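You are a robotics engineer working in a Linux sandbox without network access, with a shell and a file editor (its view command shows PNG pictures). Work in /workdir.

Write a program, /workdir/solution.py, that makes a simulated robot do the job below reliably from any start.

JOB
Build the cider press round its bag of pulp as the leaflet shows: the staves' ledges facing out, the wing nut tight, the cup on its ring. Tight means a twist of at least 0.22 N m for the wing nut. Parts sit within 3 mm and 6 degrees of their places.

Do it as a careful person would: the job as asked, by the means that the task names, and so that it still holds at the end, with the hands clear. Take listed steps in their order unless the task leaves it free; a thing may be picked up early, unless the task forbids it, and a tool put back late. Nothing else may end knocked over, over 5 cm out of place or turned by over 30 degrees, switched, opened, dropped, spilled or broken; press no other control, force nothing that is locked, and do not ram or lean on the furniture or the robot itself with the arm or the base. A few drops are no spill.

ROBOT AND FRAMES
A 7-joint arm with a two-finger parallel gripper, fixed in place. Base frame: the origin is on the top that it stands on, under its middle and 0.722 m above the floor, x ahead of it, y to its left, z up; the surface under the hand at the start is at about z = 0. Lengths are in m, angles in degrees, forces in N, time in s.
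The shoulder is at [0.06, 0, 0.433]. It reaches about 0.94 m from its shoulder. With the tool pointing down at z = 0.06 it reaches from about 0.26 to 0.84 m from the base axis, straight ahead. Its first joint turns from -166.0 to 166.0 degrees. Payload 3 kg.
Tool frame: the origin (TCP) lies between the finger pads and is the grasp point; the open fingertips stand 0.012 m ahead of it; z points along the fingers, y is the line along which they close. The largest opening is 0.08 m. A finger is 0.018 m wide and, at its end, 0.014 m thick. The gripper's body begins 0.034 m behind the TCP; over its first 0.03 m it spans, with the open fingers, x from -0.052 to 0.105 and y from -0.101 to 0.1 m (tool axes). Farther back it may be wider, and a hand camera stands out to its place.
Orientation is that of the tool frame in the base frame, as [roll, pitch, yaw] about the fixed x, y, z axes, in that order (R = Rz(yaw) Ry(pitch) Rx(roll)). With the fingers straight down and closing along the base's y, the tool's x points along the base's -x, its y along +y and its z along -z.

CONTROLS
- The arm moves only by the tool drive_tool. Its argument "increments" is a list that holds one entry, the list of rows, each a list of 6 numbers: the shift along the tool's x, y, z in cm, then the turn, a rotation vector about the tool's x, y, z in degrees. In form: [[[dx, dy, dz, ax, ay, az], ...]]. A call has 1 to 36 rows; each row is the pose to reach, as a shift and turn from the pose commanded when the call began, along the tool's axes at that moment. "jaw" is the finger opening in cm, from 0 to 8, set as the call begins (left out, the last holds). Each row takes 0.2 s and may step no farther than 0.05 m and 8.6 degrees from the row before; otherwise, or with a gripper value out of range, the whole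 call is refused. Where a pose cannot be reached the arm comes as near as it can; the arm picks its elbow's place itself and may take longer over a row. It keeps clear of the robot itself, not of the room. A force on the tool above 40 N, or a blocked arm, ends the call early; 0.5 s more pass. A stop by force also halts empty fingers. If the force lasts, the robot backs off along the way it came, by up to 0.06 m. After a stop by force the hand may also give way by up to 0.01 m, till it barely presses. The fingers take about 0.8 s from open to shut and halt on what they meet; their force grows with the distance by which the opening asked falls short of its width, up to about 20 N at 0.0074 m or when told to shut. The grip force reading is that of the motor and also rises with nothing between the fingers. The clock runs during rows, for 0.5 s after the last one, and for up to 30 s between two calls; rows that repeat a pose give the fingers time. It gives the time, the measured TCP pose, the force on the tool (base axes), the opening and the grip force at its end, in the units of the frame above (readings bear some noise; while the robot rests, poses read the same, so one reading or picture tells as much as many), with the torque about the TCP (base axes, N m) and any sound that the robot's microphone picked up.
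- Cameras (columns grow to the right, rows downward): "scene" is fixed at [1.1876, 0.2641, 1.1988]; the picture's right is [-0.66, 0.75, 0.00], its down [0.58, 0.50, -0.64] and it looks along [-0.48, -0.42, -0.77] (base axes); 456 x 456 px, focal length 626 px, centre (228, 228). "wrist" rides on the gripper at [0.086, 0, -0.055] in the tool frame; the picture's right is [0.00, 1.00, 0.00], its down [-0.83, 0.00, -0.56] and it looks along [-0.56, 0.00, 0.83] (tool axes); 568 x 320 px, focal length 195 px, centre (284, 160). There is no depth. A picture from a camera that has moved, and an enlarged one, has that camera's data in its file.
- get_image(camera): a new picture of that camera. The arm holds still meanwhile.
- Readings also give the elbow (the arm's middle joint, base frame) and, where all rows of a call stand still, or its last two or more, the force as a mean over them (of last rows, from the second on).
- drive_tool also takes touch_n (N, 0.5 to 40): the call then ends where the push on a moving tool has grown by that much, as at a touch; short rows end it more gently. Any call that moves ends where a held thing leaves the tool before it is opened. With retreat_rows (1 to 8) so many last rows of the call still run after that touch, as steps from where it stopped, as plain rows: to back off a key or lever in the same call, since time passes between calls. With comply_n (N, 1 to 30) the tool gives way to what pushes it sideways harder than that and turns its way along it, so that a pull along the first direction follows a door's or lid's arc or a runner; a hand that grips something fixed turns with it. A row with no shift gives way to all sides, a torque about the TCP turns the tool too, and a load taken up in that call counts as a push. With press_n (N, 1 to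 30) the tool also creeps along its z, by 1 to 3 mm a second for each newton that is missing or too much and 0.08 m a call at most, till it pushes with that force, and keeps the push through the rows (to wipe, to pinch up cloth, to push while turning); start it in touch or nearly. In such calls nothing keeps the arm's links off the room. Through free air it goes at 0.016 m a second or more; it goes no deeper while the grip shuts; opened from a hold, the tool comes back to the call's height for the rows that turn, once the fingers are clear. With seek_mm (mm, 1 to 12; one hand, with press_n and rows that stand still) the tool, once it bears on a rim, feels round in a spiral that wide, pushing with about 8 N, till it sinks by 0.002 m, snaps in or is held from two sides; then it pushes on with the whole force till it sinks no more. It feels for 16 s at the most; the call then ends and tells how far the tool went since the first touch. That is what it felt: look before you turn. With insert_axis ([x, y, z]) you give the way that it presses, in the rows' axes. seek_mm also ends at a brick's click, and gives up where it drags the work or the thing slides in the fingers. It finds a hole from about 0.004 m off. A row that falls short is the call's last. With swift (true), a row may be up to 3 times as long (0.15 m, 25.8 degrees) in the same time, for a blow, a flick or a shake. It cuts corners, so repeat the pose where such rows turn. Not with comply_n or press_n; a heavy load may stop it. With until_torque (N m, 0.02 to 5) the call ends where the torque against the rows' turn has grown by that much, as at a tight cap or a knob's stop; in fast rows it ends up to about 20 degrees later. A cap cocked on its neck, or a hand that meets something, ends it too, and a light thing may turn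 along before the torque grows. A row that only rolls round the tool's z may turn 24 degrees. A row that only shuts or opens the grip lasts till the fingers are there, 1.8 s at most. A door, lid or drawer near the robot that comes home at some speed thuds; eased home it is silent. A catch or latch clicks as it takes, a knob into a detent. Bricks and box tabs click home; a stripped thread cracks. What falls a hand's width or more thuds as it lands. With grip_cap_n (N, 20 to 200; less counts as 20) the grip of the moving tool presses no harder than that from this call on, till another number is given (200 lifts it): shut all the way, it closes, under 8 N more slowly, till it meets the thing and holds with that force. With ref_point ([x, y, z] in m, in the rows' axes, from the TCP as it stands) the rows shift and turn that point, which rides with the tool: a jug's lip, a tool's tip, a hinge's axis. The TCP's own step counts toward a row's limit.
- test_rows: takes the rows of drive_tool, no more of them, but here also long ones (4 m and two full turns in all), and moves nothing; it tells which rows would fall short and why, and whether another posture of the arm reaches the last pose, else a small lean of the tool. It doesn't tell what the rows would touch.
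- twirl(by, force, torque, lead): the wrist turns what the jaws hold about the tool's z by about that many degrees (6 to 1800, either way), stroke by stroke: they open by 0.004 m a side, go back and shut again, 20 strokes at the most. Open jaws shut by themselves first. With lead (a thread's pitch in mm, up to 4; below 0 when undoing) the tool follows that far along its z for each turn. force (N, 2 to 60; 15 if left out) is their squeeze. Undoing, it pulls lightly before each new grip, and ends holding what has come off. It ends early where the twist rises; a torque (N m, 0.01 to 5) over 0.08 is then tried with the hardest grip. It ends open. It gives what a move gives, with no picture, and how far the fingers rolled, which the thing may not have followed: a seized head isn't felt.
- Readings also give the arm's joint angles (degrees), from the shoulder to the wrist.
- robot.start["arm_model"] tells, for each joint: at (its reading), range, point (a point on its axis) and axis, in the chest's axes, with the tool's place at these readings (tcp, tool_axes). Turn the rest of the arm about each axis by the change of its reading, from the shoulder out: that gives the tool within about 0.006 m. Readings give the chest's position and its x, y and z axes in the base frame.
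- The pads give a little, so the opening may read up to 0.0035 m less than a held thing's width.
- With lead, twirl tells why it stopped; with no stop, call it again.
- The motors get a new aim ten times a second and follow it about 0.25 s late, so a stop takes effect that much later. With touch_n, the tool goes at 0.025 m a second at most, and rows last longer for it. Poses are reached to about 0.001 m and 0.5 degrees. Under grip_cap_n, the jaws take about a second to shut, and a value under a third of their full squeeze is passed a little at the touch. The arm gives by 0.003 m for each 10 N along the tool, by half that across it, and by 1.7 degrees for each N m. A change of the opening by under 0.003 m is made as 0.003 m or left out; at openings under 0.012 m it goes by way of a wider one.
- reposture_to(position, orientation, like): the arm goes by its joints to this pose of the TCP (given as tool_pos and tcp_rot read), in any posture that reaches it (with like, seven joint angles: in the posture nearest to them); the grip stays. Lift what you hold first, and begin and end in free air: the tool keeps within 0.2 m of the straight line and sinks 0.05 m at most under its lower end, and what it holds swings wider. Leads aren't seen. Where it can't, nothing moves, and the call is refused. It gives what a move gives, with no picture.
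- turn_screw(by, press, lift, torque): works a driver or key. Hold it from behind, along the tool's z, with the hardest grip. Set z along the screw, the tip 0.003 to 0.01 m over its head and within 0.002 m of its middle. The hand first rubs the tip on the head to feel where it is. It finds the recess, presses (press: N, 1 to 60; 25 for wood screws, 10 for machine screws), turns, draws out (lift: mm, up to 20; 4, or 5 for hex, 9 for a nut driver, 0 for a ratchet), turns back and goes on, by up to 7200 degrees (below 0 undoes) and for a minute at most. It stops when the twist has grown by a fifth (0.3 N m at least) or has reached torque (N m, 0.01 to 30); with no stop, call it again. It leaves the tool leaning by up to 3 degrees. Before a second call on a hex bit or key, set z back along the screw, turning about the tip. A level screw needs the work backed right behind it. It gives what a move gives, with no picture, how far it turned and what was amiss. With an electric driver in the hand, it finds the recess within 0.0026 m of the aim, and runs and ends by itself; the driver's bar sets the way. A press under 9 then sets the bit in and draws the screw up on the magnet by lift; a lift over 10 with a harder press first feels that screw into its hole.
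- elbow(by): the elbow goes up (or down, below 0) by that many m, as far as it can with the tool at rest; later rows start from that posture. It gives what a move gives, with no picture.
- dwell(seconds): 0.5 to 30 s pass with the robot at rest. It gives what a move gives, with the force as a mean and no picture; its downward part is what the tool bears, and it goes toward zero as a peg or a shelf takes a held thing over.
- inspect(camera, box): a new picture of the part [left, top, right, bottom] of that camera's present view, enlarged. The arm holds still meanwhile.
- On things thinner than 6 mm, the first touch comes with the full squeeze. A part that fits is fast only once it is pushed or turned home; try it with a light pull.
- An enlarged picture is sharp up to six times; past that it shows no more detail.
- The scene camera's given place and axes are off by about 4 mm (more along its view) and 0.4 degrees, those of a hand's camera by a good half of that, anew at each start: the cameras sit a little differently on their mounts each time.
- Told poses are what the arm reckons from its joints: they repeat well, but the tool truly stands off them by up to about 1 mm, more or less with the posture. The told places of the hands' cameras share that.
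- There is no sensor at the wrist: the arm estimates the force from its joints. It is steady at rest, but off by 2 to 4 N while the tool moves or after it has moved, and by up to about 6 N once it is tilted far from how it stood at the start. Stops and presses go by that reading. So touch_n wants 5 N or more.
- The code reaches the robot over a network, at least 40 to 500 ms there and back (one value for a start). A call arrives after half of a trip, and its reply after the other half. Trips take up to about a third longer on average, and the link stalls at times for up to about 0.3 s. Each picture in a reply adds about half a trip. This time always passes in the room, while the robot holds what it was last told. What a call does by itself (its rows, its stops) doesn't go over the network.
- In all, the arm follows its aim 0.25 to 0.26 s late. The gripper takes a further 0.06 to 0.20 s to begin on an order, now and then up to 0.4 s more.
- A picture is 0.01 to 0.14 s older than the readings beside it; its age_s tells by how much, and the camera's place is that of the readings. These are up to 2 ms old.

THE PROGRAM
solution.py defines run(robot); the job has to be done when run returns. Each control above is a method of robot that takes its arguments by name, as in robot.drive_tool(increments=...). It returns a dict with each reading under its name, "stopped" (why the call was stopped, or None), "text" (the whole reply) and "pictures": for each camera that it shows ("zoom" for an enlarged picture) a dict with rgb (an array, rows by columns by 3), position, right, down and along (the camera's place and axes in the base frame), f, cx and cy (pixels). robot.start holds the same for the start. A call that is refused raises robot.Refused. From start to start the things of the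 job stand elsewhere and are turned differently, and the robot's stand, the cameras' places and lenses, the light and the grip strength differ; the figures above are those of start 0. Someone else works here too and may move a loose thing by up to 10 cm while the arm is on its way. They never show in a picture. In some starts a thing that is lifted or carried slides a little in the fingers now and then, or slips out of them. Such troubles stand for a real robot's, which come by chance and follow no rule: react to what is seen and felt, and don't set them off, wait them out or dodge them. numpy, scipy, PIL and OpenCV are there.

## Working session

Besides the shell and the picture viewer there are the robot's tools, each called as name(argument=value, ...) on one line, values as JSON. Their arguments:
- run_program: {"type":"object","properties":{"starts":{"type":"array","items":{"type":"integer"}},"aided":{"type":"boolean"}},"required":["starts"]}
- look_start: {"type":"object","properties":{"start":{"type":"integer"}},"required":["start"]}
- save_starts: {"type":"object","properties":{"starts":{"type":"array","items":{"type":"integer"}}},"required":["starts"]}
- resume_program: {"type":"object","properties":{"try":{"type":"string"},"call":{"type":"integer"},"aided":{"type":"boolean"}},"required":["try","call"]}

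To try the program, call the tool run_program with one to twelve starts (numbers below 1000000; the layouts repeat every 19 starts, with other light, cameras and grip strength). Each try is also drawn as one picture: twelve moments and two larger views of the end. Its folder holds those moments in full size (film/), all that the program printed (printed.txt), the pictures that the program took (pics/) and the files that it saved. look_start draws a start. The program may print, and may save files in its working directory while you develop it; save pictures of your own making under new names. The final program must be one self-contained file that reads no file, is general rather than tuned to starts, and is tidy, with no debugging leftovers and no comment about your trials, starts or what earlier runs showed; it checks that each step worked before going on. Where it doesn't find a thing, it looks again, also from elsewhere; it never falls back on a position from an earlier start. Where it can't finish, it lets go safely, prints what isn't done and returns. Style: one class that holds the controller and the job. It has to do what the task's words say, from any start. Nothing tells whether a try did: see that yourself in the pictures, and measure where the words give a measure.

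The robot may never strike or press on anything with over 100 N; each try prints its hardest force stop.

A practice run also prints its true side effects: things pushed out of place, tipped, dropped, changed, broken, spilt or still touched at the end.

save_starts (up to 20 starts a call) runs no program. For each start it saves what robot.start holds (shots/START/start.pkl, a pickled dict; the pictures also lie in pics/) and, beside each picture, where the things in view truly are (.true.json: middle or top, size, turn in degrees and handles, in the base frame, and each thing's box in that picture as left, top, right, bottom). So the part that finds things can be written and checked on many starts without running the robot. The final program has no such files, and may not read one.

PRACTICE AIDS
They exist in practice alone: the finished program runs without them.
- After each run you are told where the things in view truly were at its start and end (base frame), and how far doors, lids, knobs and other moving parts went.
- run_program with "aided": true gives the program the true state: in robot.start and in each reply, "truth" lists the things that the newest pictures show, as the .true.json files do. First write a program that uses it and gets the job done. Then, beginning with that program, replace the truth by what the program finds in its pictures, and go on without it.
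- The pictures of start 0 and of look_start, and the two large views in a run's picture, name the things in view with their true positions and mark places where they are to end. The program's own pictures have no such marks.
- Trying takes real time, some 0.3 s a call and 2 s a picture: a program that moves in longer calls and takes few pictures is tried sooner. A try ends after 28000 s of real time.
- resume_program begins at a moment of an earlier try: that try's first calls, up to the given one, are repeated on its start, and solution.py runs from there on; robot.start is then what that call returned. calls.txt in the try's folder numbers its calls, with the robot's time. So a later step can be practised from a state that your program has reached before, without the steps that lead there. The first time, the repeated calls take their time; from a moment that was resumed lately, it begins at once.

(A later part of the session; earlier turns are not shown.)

```bash
cd /workdir && cat dev/p8_job.py
```

```text
    # ------------------------------------------------------------ finding and measuring

    def calibrate(self, things, spreads, views, reaches):
        """Fits the things together with the place of the camera on its mount."""
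        for reach in reaches:
            error = settle_poses(things, spreads, views, self.others(*things), reach * MM, leeway(3, 3, 0.3, 0.3), JITTER)
            self.mount = self.mount @ twisted(np.eye(4), error)
            for view in views:
                view.pose = view.told @ self.mount

    def find_mat(self, views):
        guess = guess_mat(views)
        mats = [make_thing("mat", guess @ turn(Z, yaw)) for yaw in (0, 180)]
        for mat in mats:
            search_pose(mat, views, self.things, leeway(8, 0, 0, 1), self.random)
            for reach in (0.012, 0.007):
                settle_poses([mat], [leeway(6, 0, 0, 1)], views, self.things, reach, view_spread=leeway(2, 2, 0.2, 0.2))
        self.mat = max(mats, key=lambda mat: edge_support(mat, views, self.things)[0])
        self.things.append(self.mat)
        self.calibrate([self.mat], [leeway(4, 0, 0, 0.5)], views, (8, 5, 3))
        log("mat", self.mat.pose[:3, 3], bearing(self.mat.pose[:3, 0]), edge_support(self.mat, views, self.others(self.mat)), twist_between(np.eye(4), self.mount))

    def views_round(self, points, bearings, margin=0.01, distance=0.38):
        """Pictures of the points from several sides."""
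        centre, views = points.mean(0), []
        for side in bearings:
            eyes = [centre + distance * unit(heading(side + aside) * slope + Z)
                    for slope in (0.6, 0.4) for aside in (0, -25, 25)]
            if self.face(centre, eyes, [0, -0.3, -0.3, -0.3, -0.6, -0.6]):
                views.append(self.snap(points, margin))
        return views

    def table_cells(self):
        return lattice(self.mat.pose @ shift(0, 0.12), 0.66, 0.38, CELL)

    def take_stock(self):
        """Finds the mat, the stand and the parts, and calibrates the hand's camera on them."""
        self.move(shift(z=max(0, 0.38 - self.tool[2, 3])) @ self.aim)
        views = self.survey()
        self.find_mat(views)
        for attempt in range(3):
            counts = {name: count - sum(t.name == name for t in self.things) for name, (count, _) in PARTS.items()}
            wanted = {name: count for name, count in counts.items() if count}
            if wanted:
                views = self.survey(0.04) if attempt else views
                self.things += find_parts(wanted, views, self.table_cells(), self.things, self.mat, self.random)
        self.stand = next((t for t in self.things if t.name == "stand"), None)
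        if not self.stand:
            raise Impasse("the stand was not found")
        near = self.views_round(carry(self.stand.pose, TRAY[:-1]), (0, 90, 180, 270))
        self.calibrate([self.mat, self.stand], [leeway(2, 0, 0, 0.2), leeway(3, 2, 1, 1)], views + near, (5, 3, 2, 1.5))
        self.stand.lost = edge_support(self.stand, near, self.others(self.stand))[0] < LIKELY
        log("stand", show(self.stand.pose), edge_support(self.stand, near, self.others(self.stand)), twist_between(np.eye(4), self.mount))
        for thing in self.loose():
            grounded(refit(thing, views, self.things, leeway(1.5, 1, 1, 2), self.random), self.mat)
        for thing in self.loose():
            self.tell_ends(thing)

    def tell_ends(self, thing):
        """Looks at a lying stave from its sides, to tell its tongue from its foot."""
        if thing.name == "stave" and abs(thing.pose[2, 2]) < 0.7:
            along = bearing(thing.pose[:3, 2])
            views = self.views_round(corners_of(thing), (along + 90, along - 90), distance=0.27)
            if views:
                self.confirm(thing, views, 1.0)

    def loose(self):
        return [t for t in self.others() if t.name in PARTS and t is not self.stand and not t.seat]

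    def confirm(self, thing, views=None, bias=1.3, within=0.012):
        """Measures a loose part, by default from where the hand is, and notes if it is not there."""
        views = views or [self.snap(corners_of(thing), 0.02)]
        fit = examine(thing, views, self.others(thing), self.mat, self.random, bias)
        log("  confirm", thing.name, show(fit.pose), "moved", gap(thing.pose, fit.pose), "support", fit.support, fit.evidence)
        log_view("confirm", views[-1], [fit], self.others(thing))
        last, evidence = edge_support(fit, views[-1:], self.others(thing))
        thing.lost = (fit.support < LIKELY or last < 0.25 and evidence > 20 or sinking(fit, self.mat) > 0.003
                      or np.linalg.norm(middle_of(fit) - middle_of(thing)) > within)
        thing.pose = thing.pose if thing.lost else fit.pose

    def look_round(self, *skipped):
        """Checks in one wide picture that the loose parts near the hand are where they were."""
        view = self.snap()
        for thing in self.loose():
            near = np.linalg.norm(middle_of(thing) - self.tool[:3, 3]) < 0.3
            if near and not any(thing is t for t in skipped) and in_frame(view, corners_of(thing)).all():
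                fit = refit(make_thing(thing.name, thing.pose), [view], self.others(thing), leeway(1.5, 0.3, 0.3, 2), self.random)
                log("    round", thing.name, thing.pose[:3, 3], gap(thing.pose, fit.pose), fit.support, fit.evidence)
                thing.lost = fit.evidence > 20 and fit.support < 0.15
                thing.pose = grounded(fit, self.mat).pose if fit.evidence > 20 and fit.support > SURE else thing.pose

    def put(self, thing, at):
        """Notes where a thing is; what sits on the stand goes with it."""
        for rider in self.things:
            if rider.seat and thing is self.stand:
                rider.pose = at @ inverse(thing.pose) @ rider.pose
        thing.pose = at

    def occupant(self, seat):
        return next((t for t in self.things if t.seat is seat), None)

    def note_seat(self, part):
        """Notes in which seat, if in any, the part now sits as it should."""
        part.seat = None
        for seat in LEAFLET:
            if seat.name == part.name and not part.lost and not self.occupant(seat):
                part.seat = seat if np.less(misfit(self.stand.pose, seat, part.pose), (0.0025, 5)).all() else part.seat

    def look_near(self, thing, known):
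        """Looks from four sides for a thing: where it was, in its seats, and on the ground all round."""
        centre = pose(middle_of(thing) * (X + Y))
        points, guesses = carry(centre, lathe((130, 20), sides=8) * MM), [thing.pose]
        if gap(centre, self.stand.pose)[0] < 0.2:
            points = np.r_[points, carry(self.stand.pose, TRAY)]
            guesses += [self.stand.pose @ seat.pose for seat in LEAFLET if seat.name == thing.name and not self.occupant(seat)]
        views = self.views_round(points, range(45, 360, 90), thing.shape.radius / 2, 0.42)
        found = find_parts({thing.name: 1}, views, lattice(centre, 0.18, 0.18, CELL), known, self.mat, self.random)
        fits = [examine(make_thing(thing.name, guess), views, known, self.mat, self.random) for guess in guesses]
        log("  search near", thing.name, len(views), [(show(t.pose), t.support) for t in found], [t.support for t in fits])
        found = best_apart(found + [t for t in fits if not any(overlap(t, other) for other in known)], 1, LIKELY)
        log_views("search", views, found, known)
        return found

    def look_everywhere(self, name, known):
        for _ in range(2):
            views = self.survey(0.04)
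            found = find_parts({name: 1}, views, self.table_cells(), known, self.mat, self.random)
            log("  search all", name, len(views), [(show(t.pose), t.support) for t in found])
            if found:
                return found
        raise Impasse(f"a {name} is not to be found")

    def find_again(self, thing):
        """Looks for a lost thing round where it was, and then over the whole table."""
        known = [t for t in self.others(thing) if not t.lost and not (t.seat and thing is self.stand)]
        thing.seat = None
        self.put(thing, (self.look_near(thing, known) or self.look_everywhere(thing.name, known))[0].pose)
        thing.lost = False
        self.tell_ends(thing)
        self.note_seat(thing)

    def measure_stand(self, across=1.0):
        """Fits the stand, with all that is on it, to a picture from the arm's present posture."""
        view = self.snap(carry(self.stand.pose, TRAY) if self.tool[2, 3] > 0.15 else corners_of(self.stand))
        for wide in (across, 4):
            fit = refit(make_thing("stand", self.stand.pose), [view], [t for t in self.things if t is not self.stand],
                        leeway(wide, 0.7, 0.15, wide / 3), self.random)
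            log("  stand moved", 1000 * twist_between(self.stand.pose, fit.pose), "support", fit.support, fit.evidence)
            log_view("stand", view, [fit], self.others(self.stand))
            if fit.evidence < 25:
                return
            if fit.support > 0.3:
                self.put(self.stand, fit.pose)
                return
        self.stand.lost = True
        raise Mishap("the stand was not where it had been")

    def measure_held(self):
        """Measures how the part lies in the fingers; it must not have slid since this was last known."""
        part, before = self.held, self.hold
        part.pose = self.tool @ before
        view, fits = self.snap(corners_of(part)), []
        for slide in (1.2, 4, 9, 9):
            at = view.tool @ before
            spread = leeway_in_hand(view.tool, at[:3, 3], slide, 1.5 * slide)
            fits.append(refit(make_thing(part.name, at), [view], self.others(), spread, self.random))
            if fits[-1].support > SURE:
                break
        fit = max(fits, key=lambda t: t.support + 0.05 * (t is fits[0]))
        log("  held", part.name, "change", 1000 * twist_between(inverse(self.hold), inverse(fit.pose) @ view.tool), "support", [t.support for t in fits], fit.evidence, self.width)
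        log_view("held", view, [fit], self.others())
        part.pose, self.hold = fit.pose, inverse(view.tool) @ fit.pose
        if np.greater(gap(inverse(before), inverse(self.hold)), (0.003, 4)).any():
            raise Mishap(f"the {part.name} slid in the fingers")

    # ------------------------------------------------------------ taking and putting

    def feel(self, target, stride=0.001, force=6):
        """Moves gently toward the target till something is touched; how far short of it the tool stopped."""
        self.move(target, stride=stride, touch_n=force)
        log("  feel", self.stopped, "short", 1000 * (self.tool[:3, 3] - target[:3, 3]), "force", self.force)
        return gap(self.tool, target)[0]

    def approach(self, thing, tool, opening, joints):
        """Brings the hand close to a pose at a loose part; that pose, as the part is then seen to lie."""
        planned = thing.pose
        self.jaws(opening)
        self.travel(joints)
        self.look_round(thing)
        views = []
        for back, within in ((0.04, 0.012), (0.02, 0.004)):
            views.append(self.snap(corners_of(thing), 0.02))
            self.confirm(thing, views, within=within)
            if any(t.lost for t in self.things) or gap(planned, thing.pose)[1] > 20:
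                raise Mishap("a part was not where it had been")
            target = thing.pose @ inverse(planned) @ tool
            if self.hand_room(target, opening, self.clutter(thing), 70) < 0.5 * MM:
                raise Mishap(f"the hand has too little room at a {thing.name}")
            self.above = target @ shift(z=-gap(self.above, target)[0])
            self.move(*[self.above] * (back > 0.03), target @ shift(z=-back), stride=0.015)
        return target

    def take(self, move):
        """Grips a part and lifts it."""
        thing, planned = move.thing, move.thing.pose
        tool = self.approach(thing, planned @ move.grip.pose, move.pick.opening, move.pick.joints[0])
        thing.lost = True
        if self.feel(tool, 0.002, 8) > 0.003:
            raise Mishap(f"the fingers met something on their way to a {thing.name}")
        self.jaws(0)
        log("  gripped", self.width, move.grip.width, self.reply["grip_force"], self.force)
        if abs(self.width - move.grip.width + MM) > min(0.0035, 0.5 * move.grip.width):
            self.jaws(move.pick.opening)
            raise Mishap(f"the fingers did not close on a {thing.name} as they should")
        self.held, self.grip, self.hold = thing, move.grip, inverse(self.tool) @ thing.pose
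        lift = [thing.pose @ inverse(planned) @ at @ inverse(self.hold) for at in move.pick.way[-2::-1]]
        thing.lost, self.above = False, lift[-1]
        self.move(*lift, stride=0.015)
        self.measure_held()

    def drag(self, move):
        """Drags a part over the ground with the fingertips pressed on its top."""
        thing = move.thing
        start = self.approach(thing, move.tools[0], move.opening, move.joints[0])
        thing.lost = True
        if self.feel(shift(z=-0.005) @ start, 0.002) > 0.012 or not self.stopped:
            raise Mishap(f"the fingers did not come to rest on a {thing.name}")
        tools = [self.aim @ inverse(move.tools[0]) @ tool for tool in move.tools]
        thing.pose, self.above = tools[-1] @ inverse(tools[0]) @ thing.pose, tools[-1] @ shift(z=-0.08)
        self.move(*tools[1:], stride=0.004, swing=3, press_n=10)
        log("  dragged", self.stopped, self.force)
        self.move(shift(z=0.006) @ self.aim, self.above)
        self.confirm(thing)

    def release(self, drop):
        """Lets go of the part and draws the hand back."""
        part, self.held = self.held, None
        part.pose, self.above = self.tool @ self.hold, self.aim @ shift(z=-drop.back)
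        self.jaws(drop.opening)
        self.move(self.aim @ shift(z=-0.03), stride=0.006)
        self.move(self.above)

    def set_down(self, drop):
        """Stands the held part on a free spot."""
        part, way = self.held, drop.way
        self.move(*[at @ inverse(self.hold) for at in [*way[:-1], shift(z=0.02) @ way[-1]][:len(way)]], stride=0.015)
        self.feel(shift(z=0.004) @ way[-1] @ inverse(self.hold), 0.004, 8)
        self.feel(shift(z=-0.004) @ way[-1] @ inverse(self.hold), force=5)
        self.release(drop)
        self.confirm(part)

    def over(self, place):
        """The tool's pose that has the held part at a pose in the stand's frame."""
        return self.stand.pose @ place @ inverse(self.hold)

    def line_up(self, place):
        """Brings the held part to a pose in the stand's frame, by what the camera sees of both."""
        for attempt in range(5):
            self.move(pose(RUN_UP) @ self.over(place), stride=0.012)
            self.move(self.over(place), stride=0.003, rest=1)
            self.measure_held()
            self.measure_stand()
            error = twist_between(self.stand.pose @ place, self.held.pose)
            log("  line up", 1000 * error[:3], np.degrees(error[3:]))
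            if np.linalg.norm(error[:2]) < (0.5 + 0.1 * attempt) * MM and np.linalg.norm(error[3:]) < np.radians(1):
                return

    def insert(self, way):
        """Takes the held part down the way, given in the stand's frame, till it is felt to be home."""
        for attempt in range(5):
            self.line_up(pose(0.5 * MM * heading(120 * attempt) * (attempt > 1)) @ way[0])
            for place in way[1:-1]:
                self.feel(self.over(place), 0.003, 8)
            home = self.over(way[-1])
            self.feel(pose((self.aim - home)[:3, 3] * (X + Y) * (len(way) < 3) - 0.004 * Z) @ home, force=8)
            log("  seated?", 1000 * (self.tool[:3, 3] - home[:3, 3]))
            if gap(self.tool, home)[0] < 0.003 or self.tool[2, 3] < home[2, 3]:
                return
            self.move(*map(self.over, way[-2::-1]), stride=0.005)
        raise Mishap(f"the {self.held.name} would not go home")

    def rolls(self, degrees, lead=0.0):
        """Poses that roll the tool about its own axis, and advance it by the lead for each turn."""
        return [self.aim @ shift(z=lead * a / 360) @ turn(Z, a) for a in np.linspace(0, degrees, 4)[1:]]

    def start_nut(self, way):
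        """Sets the nut on the spindle with the wrist wound back, and turns it into the thread."""
        self.move(*self.rolls(STROKE[0] - 90 - self.joints[6]), swing=8)
        self.above, yaw = self.aim, bearing((inverse(self.stand.pose) @ self.aim @ self.hold)[:3, 0])
        self.insert([pose(place[:3, 3]) @ turn(Z, yaw) for place in way])
        self.wind()

    def wind(self):
        """Turns the gripped nut on to the end of the wrist's stroke; whether it is felt to be tight.

        The twist reads roughly, so it has to pass TIGHT at rest twice, with a small turn between.
        """
        probes = felt = 0
        while felt < 2 and self.joints[6] < STROKE[1] + (12 if probes else -5):
            if probes:
                self.move(*self.rolls(3, PITCH))
            else:
                self.move(*self.rolls(min(45, STROKE[1] - self.joints[6]), PITCH), swing=3.1, until_torque=TIGHT)
            log("    turned", bool(self.stopped), self.force, self.torque, self.joints[6], self.width)
            felt = felt + 1 if self.torque[2] > TIGHT else 0
            probes = 3 if self.stopped or felt else max(probes - 1, 0)
        return felt == 2

    def hover(self, tool, clutter):
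        """Takes the hand to the axis of that pose, unless it is there, at any roll."""
        if np.linalg.norm((inverse(tool) @ self.aim)[:2, 3]) > 0.01 or angle(tool[:3, 2], self.aim[:3, 2]) > 5:
            rows = [self.reach(clutter, tool @ shift(z=-0.06) @ turn(Z, a), tool @ turn(Z, a)) for a in range(0, 360, 30)]
            rows = [row for row in rows if row is not None]
            if not rows:
                raise Impasse("the wing nut is out of reach")
            self.travel(min(rows, key=lambda row: self.strain(row).max())[0])

    def tighten(self, nut):
        """Turns the nut down by its hub, half a turn at a time, till it bears on the disc and is tight."""
        grip = next(grip for grip in grips_for(nut.name) if grip.final)
        self.hover(nut.pose @ grip.pose, self.clutter(nut))
        for _ in range(24):
            self.move(*self.rolls(STROKE[0] - self.joints[6]), swing=8)
            self.above = self.aim
            self.check_seat(nut, [make_thing(nut.name, nut.pose @ turn(Z, lag)) for lag in (0, 15, 30, 45)], 6)
            tool = min((nut.pose @ turn(Z, a) @ grip.pose for a in (0, 180)), key=lambda t: gap(t, self.aim)[1])
            self.jaws(0.04)
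            self.move(tool @ shift(z=-0.03), tool @ shift(z=-0.008), stride=0.008)
            if self.feel(tool, 0.003, 8) > 0.003:
                raise Mishap("the fingers met something on their way to the wing nut")
            self.jaws(0)
            self.tight = abs(self.width - grip.width) < 0.004 and self.wind()
            nut.pose = self.aim @ inverse(tool) @ nut.pose
            self.jaws(0.04)
            self.move(self.aim @ shift(z=-0.03), stride=0.008)
            if self.tight:
                return
        raise Impasse("the wing nut does not come tight")

    def check_seat(self, part, guesses, yaw=2):
        """Measures the part where it was put; it has to sit as it should."""
        self.measure_stand()
        view = self.snap(corners_of(part))
        fits = [refit(t, [view], self.others(part), leeway(1.5, 1, 0.7, yaw), self.random) for t in guesses]
        fit = max(fits, key=lambda t: t.support * (1.5 if t is fits[0] else 1))
        log_view("seat", view, [fit], self.others(part))
        part.pose, part.lost = fit.pose, fit.support < 0.3 and fit.evidence > 10
        self.note_seat(part)
        log("  in seat", show(inverse(self.stand.pose) @ fit.pose), part.seat and misfit(self.stand.pose, part.seat, fit.pose), [t.support for t in fits], fit.evidence)
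        if not part.seat:
            part.lost = True
            raise Mishap(f"a {part.name} does not sit as it should")

    def deliver(self, goal, seat):
        """Puts the held part in its seat or, if that is not the goal or can't be done now, on a free spot."""
        part = self.held
        drop = self.plan_drop(goal, seat)
        log("  drop", "seat" if drop.goal.seat else "stage", "caution", self.caution, "room", drop.room, drop.joints[1].round())
        self.travel(drop.joints[-1])
        self.measure_held()
        if not drop.goal.seat:
            self.set_down(drop)
            return
        way = [inverse(self.stand.pose) @ at for at in drop.way]
        self.measure_stand(1.5)
        self.move(self.over(way[0]))
        self.start_nut(way[1:]) if seat.name == "wing nut" else self.insert(way[1:])
        self.release(drop)
        self.check_seat(part, likenesses(make_thing(part.name, part.pose)))

    # ------------------------------------------------------------ the job

    def draw_back(self):
        """Takes the hand back into free air."""
        if self.held:
            self.jaws(0)
        if self.above is not None and gap(self.aim, self.above)[0] > 0.002:
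            self.move(self.above, stride=0.01, touch_n=15)

    def recover(self):
        """Draws the hand back and finds again whatever was lost from sight or from the fingers."""
        self.draw_back()
        for thing in self.others():
            if thing.lost:
                self.find_again(thing)

    def candidates(self, name, last):
        """The loose parts of that name: the one last moved, then those farthest from the robot."""
        if not any(t.name == name for t in self.loose()):
            self.things += self.look_everywhere(name, self.others())
            self.tell_ends(self.things[-1])
        return sorted((t for t in self.loose() if t.name == name),
                      key=lambda t: (not (last and t is last.thing), -np.linalg.norm(t.pose[:2, 3])))

    def fill(self, seat):
        """Brings a part to that seat, in as many moves and attempts as it takes."""
        move, self.failed, self.shunned, setbacks = None, [], [], 0
        for _ in range(24):
            try:
                self.recover()
                if not self.held and not self.occupant(seat):
                    move, setbacks = self.plan(self.candidates(seat.name, move), seat, move), 0
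                    log_move(self, move, seat)
                    self.take(move) if move.goal else self.drag(move)
                if self.held:
                    self.deliver(move.goal if setbacks < 4 else None, seat)
                if self.occupant(seat) and seat.name == "wing nut" and not self.tight:
                    self.tighten(self.occupant(seat))
                if self.occupant(seat):
                    return
            except Mishap as mishap:
                print(f"Setback: {mishap}.")
                setbacks += 1
                if move and move.goal and not self.held and not move.thing.lost:
                    self.failed.append(move.grip)
        raise Impasse(f"no {seat.name} could be brought to its place")

    def inspect_press(self):
        """Measures the stand and all parts on it from four sides, and notes those that do not sit as they should."""
        views = self.views_round(carry(self.stand.pose, np.r_[TRAY, [(0.145, 0, 0.02)]]), range(0, 360, 90), distance=0.3)
        stand = refit(make_thing("stand", self.stand.pose), views, self.others(self.stand), leeway(1.5, 1, 0.2, 0.5), self.random)
        self.put(self.stand, stand.pose)
        for part in [t for t in self.things if t.seat]:
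            fit = refit(make_thing(part.name, part.pose), views, self.others(part), leeway(1.5, 1, 0.7, 2), self.random)
            log("  final", part.name, show(inverse(self.stand.pose) @ fit.pose), misfit(self.stand.pose, part.seat, fit.pose), fit.support, fit.evidence)
            if fit.evidence > 40 and (fit.support < 0.15 or np.greater(misfit(self.stand.pose, part.seat, fit.pose), (0.003, 6)).any()):
                part.pose, part.seat, part.lost = fit.pose, None, True
        log_views("final", views, [t for t in self.things if t.seat], self.things)

    def build(self):
        self.take_stock()
        for seat in LEAFLET:
            self.fill(seat)
            log_state(self)
            log_truth(self, "block") if seat.name in ("block", "disc", "wing nut") else None
        self.inspect_press()
        self.fill(LEAFLET[-1])

    def let_go(self):
        """Sets down what is still in the fingers, on a free spot or else right under them, and draws back."""
        for attempt in range(4):
            try:
                self.draw_back()
                if self.held and attempt < 2:
                    self.deliver(None, next(seat for seat in LEAFLET if seat.name == self.held.name))
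                elif self.held:
                    self.feel(shift(z=-self.aim[2, 3]) @ self.aim, 0.005)
                    self.release(Record(back=0.08, opening=self.width + 0.012))
                return
            except (Mishap, Impasse, self.robot.Refused) as reason:
                print(f"Setback: {reason}.")

    def work(self):
        """Does the job, ends with the hand empty and clear, and tells what is not done."""
        try:
            self.build()
        except (Mishap, Impasse, self.robot.Refused) as reason:
            print(f"Stopped: {reason}.")
        self.let_go()
        missing = [f"{seat.name} not in its place" for seat in LEAFLET if not self.occupant(seat)]
        missing += ["wing nut not tight"] * (not self.tight)
        print("Not done: " + ", ".join(missing) + "." if missing else "The press is built and its wing nut is tight.")
        log_state(self)
        log_truth(self)


def run(robot):
    CiderPress(robot).work()
```

```bash
cd /workdir && ls runs/019_start24 | grep -v '^v[0-9]' | head -40; tail -5 runs/019_start24/log.txt | cut -c1-1500; grep -n "final\|Setback" runs/019_start24/log.txt | cut -c1-220; cat dev/resume.py tools/res.sh dev/t_views.py
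```

```text
calls.txt
film
film.png
log.txt
pics
printed.txt
solution.py
state01.pk
state02.pk
state03.pk
state04.pk
state05.pk
state06.pk
state07.pk
state08.pk
state09.pk
state10.pk
state11.pk
state12.pk
state13.pk
state14.pk
state15.pk
state16.pk
state17.pk
   [view 319]
   [view 320]
The press is built and its wing nut is tight.
## state 17 time 1891.2 cpu 104
  truth  [['f plate', 392, -305, 169, 179.0], ['f plate', 452, -305, 169, 0.0], ['g block', 421, -287, 193, -180.0], ['g block', 421, -324, 193, 0.0], ['hoop', 422, -304, 166, 179.0], ['mel cup', 302, -303, 45, -42.0], ['on disc', 421, -304, 209, -132.0], ['s stand', 393, -304, 120, 180.0], ['stave', 361, -304, 128, -91.0], ['stave', 378, -262, 128, -136.0], ['stave', 378, -347, 128, -45.0], ['stave', 420, -365, 128, 0.0], ['stave', 421, -244, 128, 179.0], ['stave', 463, -348, 128, 45.0], ['stave', 464, -262, 128, 135.0], ['stave', 481, -305, 128, 90.0]]
31:Setback: the stave slipped out of the fingers.
264:Setback: the stave would not go home.
330:Setback: the stave would not go home.
384:Setback: a part was not where it had been.
563:Setback: the stave slipped out of the fingers.
613:Setback: the hoop slid in the fingers.
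752:Setback: the block slipped out of the fingers.
973:Setback: a part was not where it had been.
1007:Setback: a cup does not sit as it should.
1019:  final hoop [ -1.1  -0.1 148.6][ 0.2  0.5 -0.4] [0.001, 0.72] 0.76 379.75
1020:  final half plate [ -1.6  -0.1 146.2][   0.2   -0.4 -179.8] [0.0007, 0.45] 0.84 98.9
1021:  final half plate [  0.5   0.7 146.3][ 0.1 -0.2 -0. ] [0.0008, 0.22] 0.8 99.64
1022:  final wing nut [  0.2   0.2 205.4][ -0.1   0.1 -35.4] [0.0006, 0.16] 0.87 179.52
1023:  final cup [119.8  -1.4  18.4][-1.2 -1.   0.3] [0.0027, 1.6] 0.79 125.37
1024:  final disc [  0.4  -0.5 193.5][   0.2    0.3 -139.6] [0.0007, 0.38] 0.9 91.0
1025:  final block [ -0.3  19.5 173.5][ 0.5 -0.6  0.6] [0.0007, 1.02] 0.82 102.3
1026:  final block [  0.4 -17.5 173.6][1.1 0.4 0.6] [0.0014, 1.34] 0.81 91.82
1027:  final stave [  0.6 -59.9  65.8][  0.2   0.3 -90.9] [0.0007, 0.98] 0.73 75.82
1028:  final stave [-60.6  -0.2  66. ][  0.   -0.3 179.9] [0.0005, 0.31] 0.78 82.64
1029:  final stave [43.3 42.3 65.6][-0.3 -0.  44.8] [0.0005, 0.4] 0.82 89.48
1030:  final stave [-43.2  42.9  66. ][  0.5  -0.3 135.3] [0.0004, 0.66] 0.82 112.52
1031:  final stave [ 0.2 61.5 65.8][ 0.1 -0.5 90.2] [0.0005, 0.53] 0.75 77.31
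1032:  final stave [ 43.2 -42.6  65.4][  0.   -0.2 -45. ] [0.0004, 0.18] 0.76 92.08
1033:  final stave [61.2  0.1 65.8][-0.1 -0.4 -0.1] [0.0003, 0.45] 0.82 68.6
1034:  final stave [-42.6 -42.6  66. ][   0.2   -0.1 -135.2] [0.0007, 0.27] 0.74 91.34


def _load(job):
    d=pickle.load(open(open('/workdir/dev/resume.txt').read().strip(),'rb'))
    job.mount=d['mount']; job.things=[]
    for name,at,seat in d['things']:
        t=make_thing(name,at); t.seat=LEAFLET[seat[0]] if seat else None; job.things.append(t)
    job.mat=next(t for t in job.things if t.name=='mat'); job.stand=next(t for t in job.things if t.name=='stand')
    if d['held']: job.held=job.things[d['held'][0]]; job.hold=d['hold']; job.grip=d['grip']
CiderPress.take_stock=_load
_init=CiderPress.__init__
def _init2(job,robot):
    robot.start.update(pickle.load(open(open('/workdir/dev/resume.txt').read().strip(),'rb'))['start']); _init(job,robot)
CiderPress.__init__=_init2
#!/bin/bash
# res.sh run state : prepares a resume from that state, prints the call number
cd /workdir; R=$(ls -d runs/$1*|head -1); echo /workdir/$R/state$(printf %02d $2).pk > dev/resume.txt
python3 dev/build.py resume $3
T=$(grep "## state $2 " $R/log.txt | awk '{print $5}'); echo $R time $T; grep -F " $T" $R/calls.txt | cut -c1-100 | tail -2
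"""t_views.py run cols scale n1 n2 ... -> pics/views.png"""
import sys; sys.path.insert(0,'/workdir/dev')
from devlib import *
G=load(*ALL); globals().update(G)
def getview(run,n):
    d=pickle.load(open('%s/v%03d.pk'%(run,n),'rb')); v=Record(**d['view']); v.image=cv2.imread('%s/v%03d.png'%(run,n))[...,::-1].astype(np.float32)
    v.blockers=[Record(shape=finger_shape(round(2*(b*1000-27.5))),pose=v.tool) for b in d['blockers']]
    return v,[make_thing(*t) for t in d['things']],[make_thing(*t) for t in d['others']],d['tag']
if __name__=='__main__':
    run=glob.glob('runs/%s*'%sys.argv[1])[0]; ims=[]
    for n in sys.argv[4:]:
        v,T,O,tag=getview(run,abs(int(n))); im=overlay(G,v,T if int(n)>0 else [],T+O,float(sys.argv[3])); cv2.putText(im,n+' '+tag,(4,16),0,.55,(0,255,255),1); ims.append(im)
    grid(ims,int(sys.argv[2]),'pics/views.png')
```

```bash
cd /workdir && for s in 22 26 28 29 30; do echo "#### $s"; grep -n "  final\|Setback" runs/019_start$s/log.txt | cut -c1-150; done
```

```text
#### 22
309:Setback: the stave slipped out of the fingers.
399:Setback: the stave slid in the fingers.
671:Setback: a disc does not sit as it should.
835:Setback: the cup slipped out of the fingers.
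855:Setback: the cup slid in the fingers.
931:Setback: the cup would not go home.
957:  final hoop [  1.9  -0.6 148.9][  -0.2    0.3 -179.9] [0.002, 0.34] 0.66 383.03
958:  final half plate [  1.6  -0.  146. ][ 0.   0.2 -0.1] [0.0009, 0.2] 0.68 87.23
959:  final half plate [  0.7  -0.9 145.9][ -0.2   0.4 179.8] [0.0017, 0.5] 0.68 98.11
960:  final wing nut [ -0.2  -0.9 205.7][   0.2    0.8 -157.8] [0.0011, 0.82] 0.42 175.4
961:  final cup [116.6   0.7  19. ][ 0.5 -0.1  0.1] [0.0008, 0.51] 0.77 114.7
962:  final disc [  0.5  -0.3 193.4][  -0.     0.  -137.8] [0.0007, 0.0196] 0.77 74.72
963:  final block [ -0.4  18.7 173.2][-0.5  0.  -1.2] [0.0007, 1.26] 0.8 106.83
964:  final block [  1.1 -19.4 173.3][  -0.9    0.2 -179.9] [0.0013, 0.94] 0.77 109.16
965:  final stave [ 43.5 -43.7  66.7][  0.   -0.4 -45.3] [0.001, 0.52] 0.67 86.66
966:  final stave [  0.  -61.2  65.5][  0.3  -0.1 -90.8] [0.0005, 0.83] 0.74 98.39
967:  final stave [44.1 43.7 66.8][-0.1 -0.9 45.2] [0.001, 0.94] 0.68 91.46
968:  final stave [-43.1  43.7  66.6][ -0.5  -1.  135.9] [0.0008, 1.46] 0.73 91.99
969:  final stave [-44.3 -43.3  66.4][  -0.5   -0.7 -135. ] [0.0009, 0.81] 0.66 90.96
970:  final stave [ 0.1 61.1 66.3][-0.1 -0.7 90.3] [0.0006, 0.79] 0.7 99.77
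971:  final stave [60.1 -0.5 65.9][ 0.2  0.1 -0.6] [0.0009, 0.63] 0.67 86.83
972:  final stave [-59.8   0.2  63.7][  -0.1    1.8 -179.9] [0.0015, 1.82] 0.52 74.19
#### 26
205:Setback: the stave slid in the fingers.
822:  final hoop [  1.2  -0.6 149.9][   0.6   -0.2 -179.9] [0.0017, 0.67] 0.71 206.83
823:  final half plate [  0.5  -0.2 146.2][ 0.  -0.4  0.1] [0.0004, 0.4] 0.74 61.82
824:  final half plate [ -2.2  -1.2 145.1][ -0.9  -0.6 178.8] [0.0017, 1.56] 0.73 43.6
825:  final wing nut [  0.3  -0.2 205.5][   0.3   -0.3 -176. ] [0.0006, 0.44] 0.81 102.82
826:  final cup [116.   -0.2  19.6][-0.8 -0.2 15.1] [0.0014, 0.8] 0.8 105.84
827:  final disc [  0.2  -1.  193.6][ -0.    0.1 -19.4] [0.0011, 0.13] 0.8 52.35
828:  final block [ -0.9  18.8 173.4][-0.6  0.3  0.2] [0.0009, 0.68] 0.72 44.39
829:  final block [ -2.6 -19.8 172.9][  -0.5    0.4 -179.3] [0.0029, 0.9] 0.76 48.88
830:  final stave [43.1 43.1 66.1][ 0.1 -0.3 44.9] [0.0004, 0.36] 0.78 72.71
831:  final stave [-0.3 60.4 65.9][ 0.3 -0.1 90.2] [0.0005, 0.39] 0.85 68.29
832:  final stave [  0.5 -60.6  65.5][ -0.1  -0.4 -90.2] [0.0007, 0.45] 0.74 36.4
833:  final stave [-41.7 -42.9  66.1][   0.2    0.3 -135.5] [0.001, 0.59] 0.74 28.32
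834:  final stave [60.4  0.4 65.6][ 0.2 -0.2  0.8] [0.0005, 0.8] 0.73 70.63
835:  final stave [ 42.7 -42.5  65.1][ -0.    0.3 -45.1] [0.0004, 0.3] 0.71 45.02
836:  final stave [-60.   -0.1  65.4][ -0.1   0.1 179.3] [0.0007, 0.68] 0.39 5.44
837:  final stave [-43.1  43.   66.8][  0.3  -0.3 135.5] [0.0009, 0.64] 0.62 46.46
#### 28
35:Setback: the stave slipped out of the fingers.
185:Setback: a part was not where it had been.
202:Setback: a part was not where it had been.
219:Setback: a part was not where it had been.
235:Setback: a part was not where it had been.
249:Setback: a part was not where it had been.
266:Setback: a part was not where it had been.
282:Setback: a part was not where it had been.
296:Setback: a part was not where it had been.
368:Setback: the stave slipped out of the fingers.
577:Setback: the hoop slipped out of the fingers.
698:Setback: a part was not where it had been.
719:Setback: the block slid in the fingers.
1007:  final hoop [ -0.1   0.3 149.2][ -0.3   1.3 179.8] [0.0007, 1.32] 0.65 432.15
1008:  final half plate [ -2.2   0.6 145.1][  -0.6   -0.3 -179.8] [0.0016, 0.69] 0.76 83.41
1009:  final half plate [  1.1   0.5 145.7][ 0.3 -0.2 -0. ] [0.0007, 0.38] 0.79 92.84
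1010:  final wing nut [  0.5   0.3 204.9][ -0.1  -0.5 137.6] [0.0008, 0.47] 0.79 198.26
1011:  final cup [116.6  -1.6  19.2][   0.4   -0.1 -165.5] [0.0016, 0.4] 0.74 83.38
1012:  final disc [ -0.4  -0.1 192.9][  0.    0.  -40.6] [0.0009, 0.016] 0.79 103.76
1013:  final block [ -0.5  20.9 173. ][ 0.5 -0.  -1.5] [0.002, 1.6] 0.77 107.39
1014:  final block [ -2.1 -17.9 172.7][ -0.1   0.  179.8] [0.0026, 0.18] 0.8 102.4
1015:  final stave [-42.3 -43.3  65.5][   0.2   -0.1 -135.2] [0.0006, 0.29] 0.8 82.93
1016:  final stave [ 42.9 -42.8  64.4][ -0.2  -0.1 -44.6] [0.0008, 0.47] 0.75 78.71
1017:  final stave [61.   0.3 65.3][-0.  -0.1  0.6] [0.0004, 0.6] 0.76 70.45
1018:  final stave [-0.2 60.9 65.1][ 0.2 -0.1 89.9] [0.0003, 0.24] 0.74 126.15
1019:  final stave [-61.2   0.1  66. ][  0.   -0.4 179.8] [0.0004, 0.44] 0.73 71.83
1020:  final stave [-43.5  43.2  66.1][  0.1  -0.4 135.3] [0.0005, 0.57] 0.77 108.06
1021:  final stave [ -0.  -60.2  64.7][ -0.2  -0.  -91.4] [0.0008, 1.45] 0.78 95.0
1022:  final stave [43.5 43.6 65.3][ 0.2 -0.5 45.1] [0.0005, 0.57] 0.72 100.57
#### 29
23:Setback: the hand did not get where it was to go: None.
119:Setback: the stave slipped out of the fingers.
346:Setback: the stave slipped out of the fingers.
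394:Setback: the stave slid in the fingers.
527:Setback: the stave slipped out of the fingers.
620:Setback: a hoop does not sit as it should.
683:Setback: the half plate slid in the fingers.
706:Setback: the half plate slipped out of the fingers.
1077:Setback: a cup does not sit as it should.
1088:  final hoop [  1.8   0.2 148. ][-0.9 -0.3  0.6] [0.0018, 1.14] 0.77 377.09
1089:  final half plate [ -2.   -0.5 146.1][   0.2   -0.5 -179.9] [0.0012, 0.58] 0.8 99.26
1090:  final half plate [  1.6   0.4 146.3][ 0.1 -0.8 -0.8] [0.0006, 1.07] 0.81 109.38
1091:  final wing nut [  0.3   0.2 205.5][-0.1  0.1 77.1] [0.0006, 0.14] 0.84 208.27
1092:  final cup [119.4  -1.1  18.7][   1.3    0.4 -150.8] [0.0022, 1.39] 0.82 112.42
1093:  final disc [  1.   -0.2 193.7][   0.1   -0.1 -119.7] [0.001, 0.1] 0.87 103.11
1094:  final block [ -0.4 -18.9 173.1][1.1 0.1 0.2] [0.0007, 1.16] 0.81 96.41
1095:  final block [  2.1  18.6 173.2][  -0.1   -0.2 -179.2] [0.0022, 0.85] 0.81 99.44
1096:  final stave [43.  42.7 66.1][-0.2 -0.1 44.8] [0.0005, 0.28] 0.78 98.77
1097:  final stave [  0.1 -60.2  65.7][ -0.   -0.1 -90.4] [0.0006, 0.39] 0.81 97.3
1098:  final stave [-60.5   0.6  66.3][  -0.3   -0.1 -179.7] [0.0007, 0.45] 0.79 87.41
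1099:  final stave [-43.8  42.7  66.2][  0.3  -0.4 135.9] [0.0007, 1.02] 0.79 100.21
1100:  final stave [ 0.1 61.4 66.4][-0.3 -0.3 90.3] [0.0008, 0.54] 0.76 88.09
1101:  final stave [-42.8 -42.7  65.8][   0.    -0.4 -135.5] [0.0006, 0.65] 0.8 104.6
1102:  final stave [ 42.4 -42.6  65.9][ -0.2   0.1 -44.6] [0.0006, 0.44] 0.75 93.05
1103:  final stave [60.6 -0.4 65.4][-0.2  0.  -0.1] [0.0002, 0.19] 0.78 58.0
#### 30
306:Setback: the stave would not go home.
367:Setback: the stave would not go home.
398:Setback: a part was not where it had been.
469:Setback: the stave slipped out of the fingers.
507:Setback: the stave slipped out of the fingers.
939:  final hoop [ -1.2   0.5 147.4][1.1 0.1 0.2] [0.0015, 1.14] 0.78 371.75
940:  final half plate [ -1.4  -0.5 146.3][  0.1  -0.3 179.6] [0.0006, 0.48] 0.81 83.05
941:  final half plate [  1.6  -0.4 146.5][-0.2 -0.3  0.3] [0.0008, 0.51] 0.8 81.05
942:  final wing nut [  0.   -0.1 205.6][  0.2  -0.2 154.7] [0.0005, 0.31] 0.87 209.92
943:  final cup [118.3  -0.   19. ][ -0.6   0.4 114.2] [0.0012, 0.68] 0.78 104.32
944:  final disc [  0.1  -1.1 193.7][   0.1   -0.2 -120. ] [0.0011, 0.17] 0.87 106.06
945:  final block [  0.8 -19.  173.4][  -1.6    0.3 -179.9] [0.0009, 1.61] 0.82 103.7
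946:  final block [  0.4  19.6 173.2][  0.2  -0.1 178.4] [0.0009, 1.63] 0.79 99.32
947:  final stave [59.8 -0.3 65.8][-0.1  0.2  0.6] [0.0008, 0.62] 0.79 79.65
948:  final stave [-60.6   0.3  65.9][ -0.3  -0.3 179.8] [0.0005, 0.45] 0.8 74.95
949:  final stave [ 42.7 -43.5  65.8][ -0.3  -0.3 -43.9] [0.0003, 1.17] 0.76 83.64
950:  final stave [-0.7 60.8 65.8][ 0.4 -0.1 89.9] [0.0004, 0.41] 0.86 100.18
951:  final stave [-42.2 -43.3  66.2][  -0.    -0.2 -134.9] [0.001, 0.22] 0.73 59.24
952:  final stave [ -0.  -60.7  65.4][ -0.1  -0.1 -90.2] [0.0002, 0.31] 0.76 104.87
953:  final stave [-42.7  43.5  66.5][ -0.   -0.4 134.9] [0.0009, 0.38] 0.79 57.32
954:  final stave [42.7 42.8 66. ][ 0.  -0.2 45.2] [0.0006, 0.29] 0.84 81.62
```

```bash
cd /workdir && sed -n 975,1018p runs/019_start24/log.txt | grep -v "\[view" | cut -c1-210; echo; sed -n 1045,1087p runs/019_start29/log.txt | grep -v "\[view"| cut -c1-210
```

```text
  search near cup 4 [['[  82.4 -312.9    9. ][ 0.   0.  -1.3]', 0.77]] [0.0546]
== 1808 cup seat [  82.4 -312.9    9. ][ 0.   0.  -1.3] grip [ 0.  0. 26.][-180.   30. -100.] [ -94.   36.    5.  144.    6.   30. -174.] [ -94.   41.   35.  143.   60.    8. -156.] 1.0 cpu 101
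  confirm cup [  81.5 -315.2    9. ][ 0.   0.  -2.2] moved [0.0025, 0.91] support 0.8 65.22
  confirm cup [  81.5 -314.7    9. ][-0.  0. -3.] moved [0.0004, 0.75] support 0.8 125.71
  feel None short [ 0.61  0.95 -0.3 ] force [-1.8  1.7  2.1]
  gripped 0.0511 0.052 31.0 [-1.7  1.6  2.1]
  held cup change [ -0.57  -0.83  -1.69 -23.84   7.87  -4.99] support [0.61] 32.56 0.0511
  drop seat caution 1.0 room 0.0079 [ -96.   43.   37.  144.   54.    5. -150.]
   swing off 3.88 [ -84.    8.   22.  151.   51.   33. -138.] [ -88.    9.   25.  151.   50.   32. -138.] None
  held cup change [ -1.32  -1.05   0.22   4.44 -11.34 -11.28] support [0.58, 0.69] 32.55 0.0511
  stand moved [-1.71  0.36  1.47  5.79 -0.85  0.48] support 0.81 195.72
  held cup change [ 0.44  0.78 -0.08 -1.05  0.    0.18] support [0.63] 32.54 0.0511
  stand moved [-0.55 -0.19 -0.28  4.36 -0.07  0.88] support 0.72 117.23
  line up [-0.21  0.13  0.04] [-0.19 -0.11 -0.26]
  feel None short [ 0.53  0.54 -0.03] force [-1.1  2.7  0.7]
  feel stopped in row 6: TOUCH short [0.53 0.53 4.67] force [-0.7  1.9  2.4]
  seated? [0.53 0.53 0.67]
  stand moved [ 0.92  0.32  0.15 -1.27  0.59  0.11] support 0.79 272.45
  in seat [119.5   0.3  19.6][  0.6  -0.3 129.5] None [0.81] 62.67
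Setback: a cup does not sit as it should.
   swing off 5.96 [-120.   -7.   53.  148.   47.   50. -131.] [-126.   -8.   59.  148.   48.   51. -132.] None
   swing off 3.59 [ -48.  -20.   32.  146.  -18.   47. -184.] [ -52.  -21.   35.  147.  -16.   47. -186.] None
   swing off 5.98 [-124.  -71.   56.  155.   65.   89.  -70.] [-128.  -77.   57.  154.   68.   95.  -72.] None
cup [] [[0.12, False], [0.13, False], [0.12, False], [0.08, False], [0.08, False], [0.17, False], [0.09, False], [0.17, False]]
  search near cup 4 [] [0.81, 0.81]
## state 16 time 1877.9 cpu 103
   swing off 3.15 [-13. -14. -29. 155. -20.  29. -49.] [-10. -14. -32. 155. -21.  30. -48.] None

   swing off 7.0 [ -72.   42.   34.  151. -129.   -7.   17.] [ -71.   42.   35.  149. -135.   -7.   24.] None
  confirm cup [370.5  65.5   9. ][ 0.   0.  94.3] moved [0.0029, 5.33] support 0.84 64.93
  confirm cup [370.8  65.9   9. ][ 0.   0.  93.7] moved [0.0005, 0.58] support 0.78 125.03
  feel None short [ 1.29 -0.13  1.  ] force [-1.2 -1.9  0.5]
  gripped 0.0513 0.052 35.8 [-0.9 -1.9  0.7]
  held cup change [ 0.94  0.66 -0.84  3.97 -5.45 -4.45] support [0.61] 32.23 0.0513
  drop seat caution 1.0 room 0.0102 [ -43.   68.   41.  144. -124.   14.    6.]
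   swing off 3.1 [ -42.   45.   39.  153. -114.   -2.    3.] [ -42.   45.   38.  152. -117.   -2.    6.] None
  held cup change [-1.3   0.64 -0.96 10.96 34.18  2.29] support [0.68] 32.28 0.0513
  stand moved [ 0.05 -1.49 -0.39  0.37  1.59  4.07] support 0.79 161.62
  held cup change [-0.09  0.28 -0.28  5.03 14.31  0.46] support [0.65] 32.29 0.0513
  stand moved [ 0.98 -1.01  0.02  1.74  0.78 -2.78] support 0.69 109.62
  line up [0.07 1.34 0.33] [ 0.5   0.12 -0.1 ]
  held cup change [ 0.03  0.06  0.01 -0.58 -0.01  0.19] support [0.66] 32.29 0.0513
  stand moved [-0.01 -0.02  0.19 -1.14 -0.84 -1.84] support 0.68 118.23
  line up [ 0.38 -0.09  0.06] [ 0.15 -0.13  0.01]
  feel None short [ 0.15  0.64 -0.22] force [-1.  -2.6 -0.3]
  feel stopped in row 5: TOUCH short [-0.04  0.25  6.28] force [-1.4 -1.3  1.1]
  seated? [-0.04  0.25  2.28]
  stand moved [-0.74  0.8  -0.23 -1.93  2.23  2.2 ] support 0.78 280.53
  in seat [119.2  -0.5  21.7][   0.1    0.1 -149.6] None [0.53] 58.77
Setback: a cup does not sit as it should.
   swing off 18.88 [  20.    0.   11.  123. -107.   28.    7.] [  39.    0.   -8.  123. -108.   28.    7.] None
   swing off 3.12 [ 68.  32.  -8.  81.  -7.  98. -89.] [ 70.  32. -11.  81.  -6.  98. -90.] None
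cup [] [[0.19, False], [0.07, False], [0.08, False], [0.14, False], [0.09, False], [0.06, False], [0.09, False]]
  search near cup 4 [] [0.8, 0.8]
## state 16 time 1944.5 cpu 152
   swing off 4.08 [ 69.  -9. -24. 148.  14.  44. -19.] [ 73.  -9. -28. 148.  13.  44. -18.] None
```

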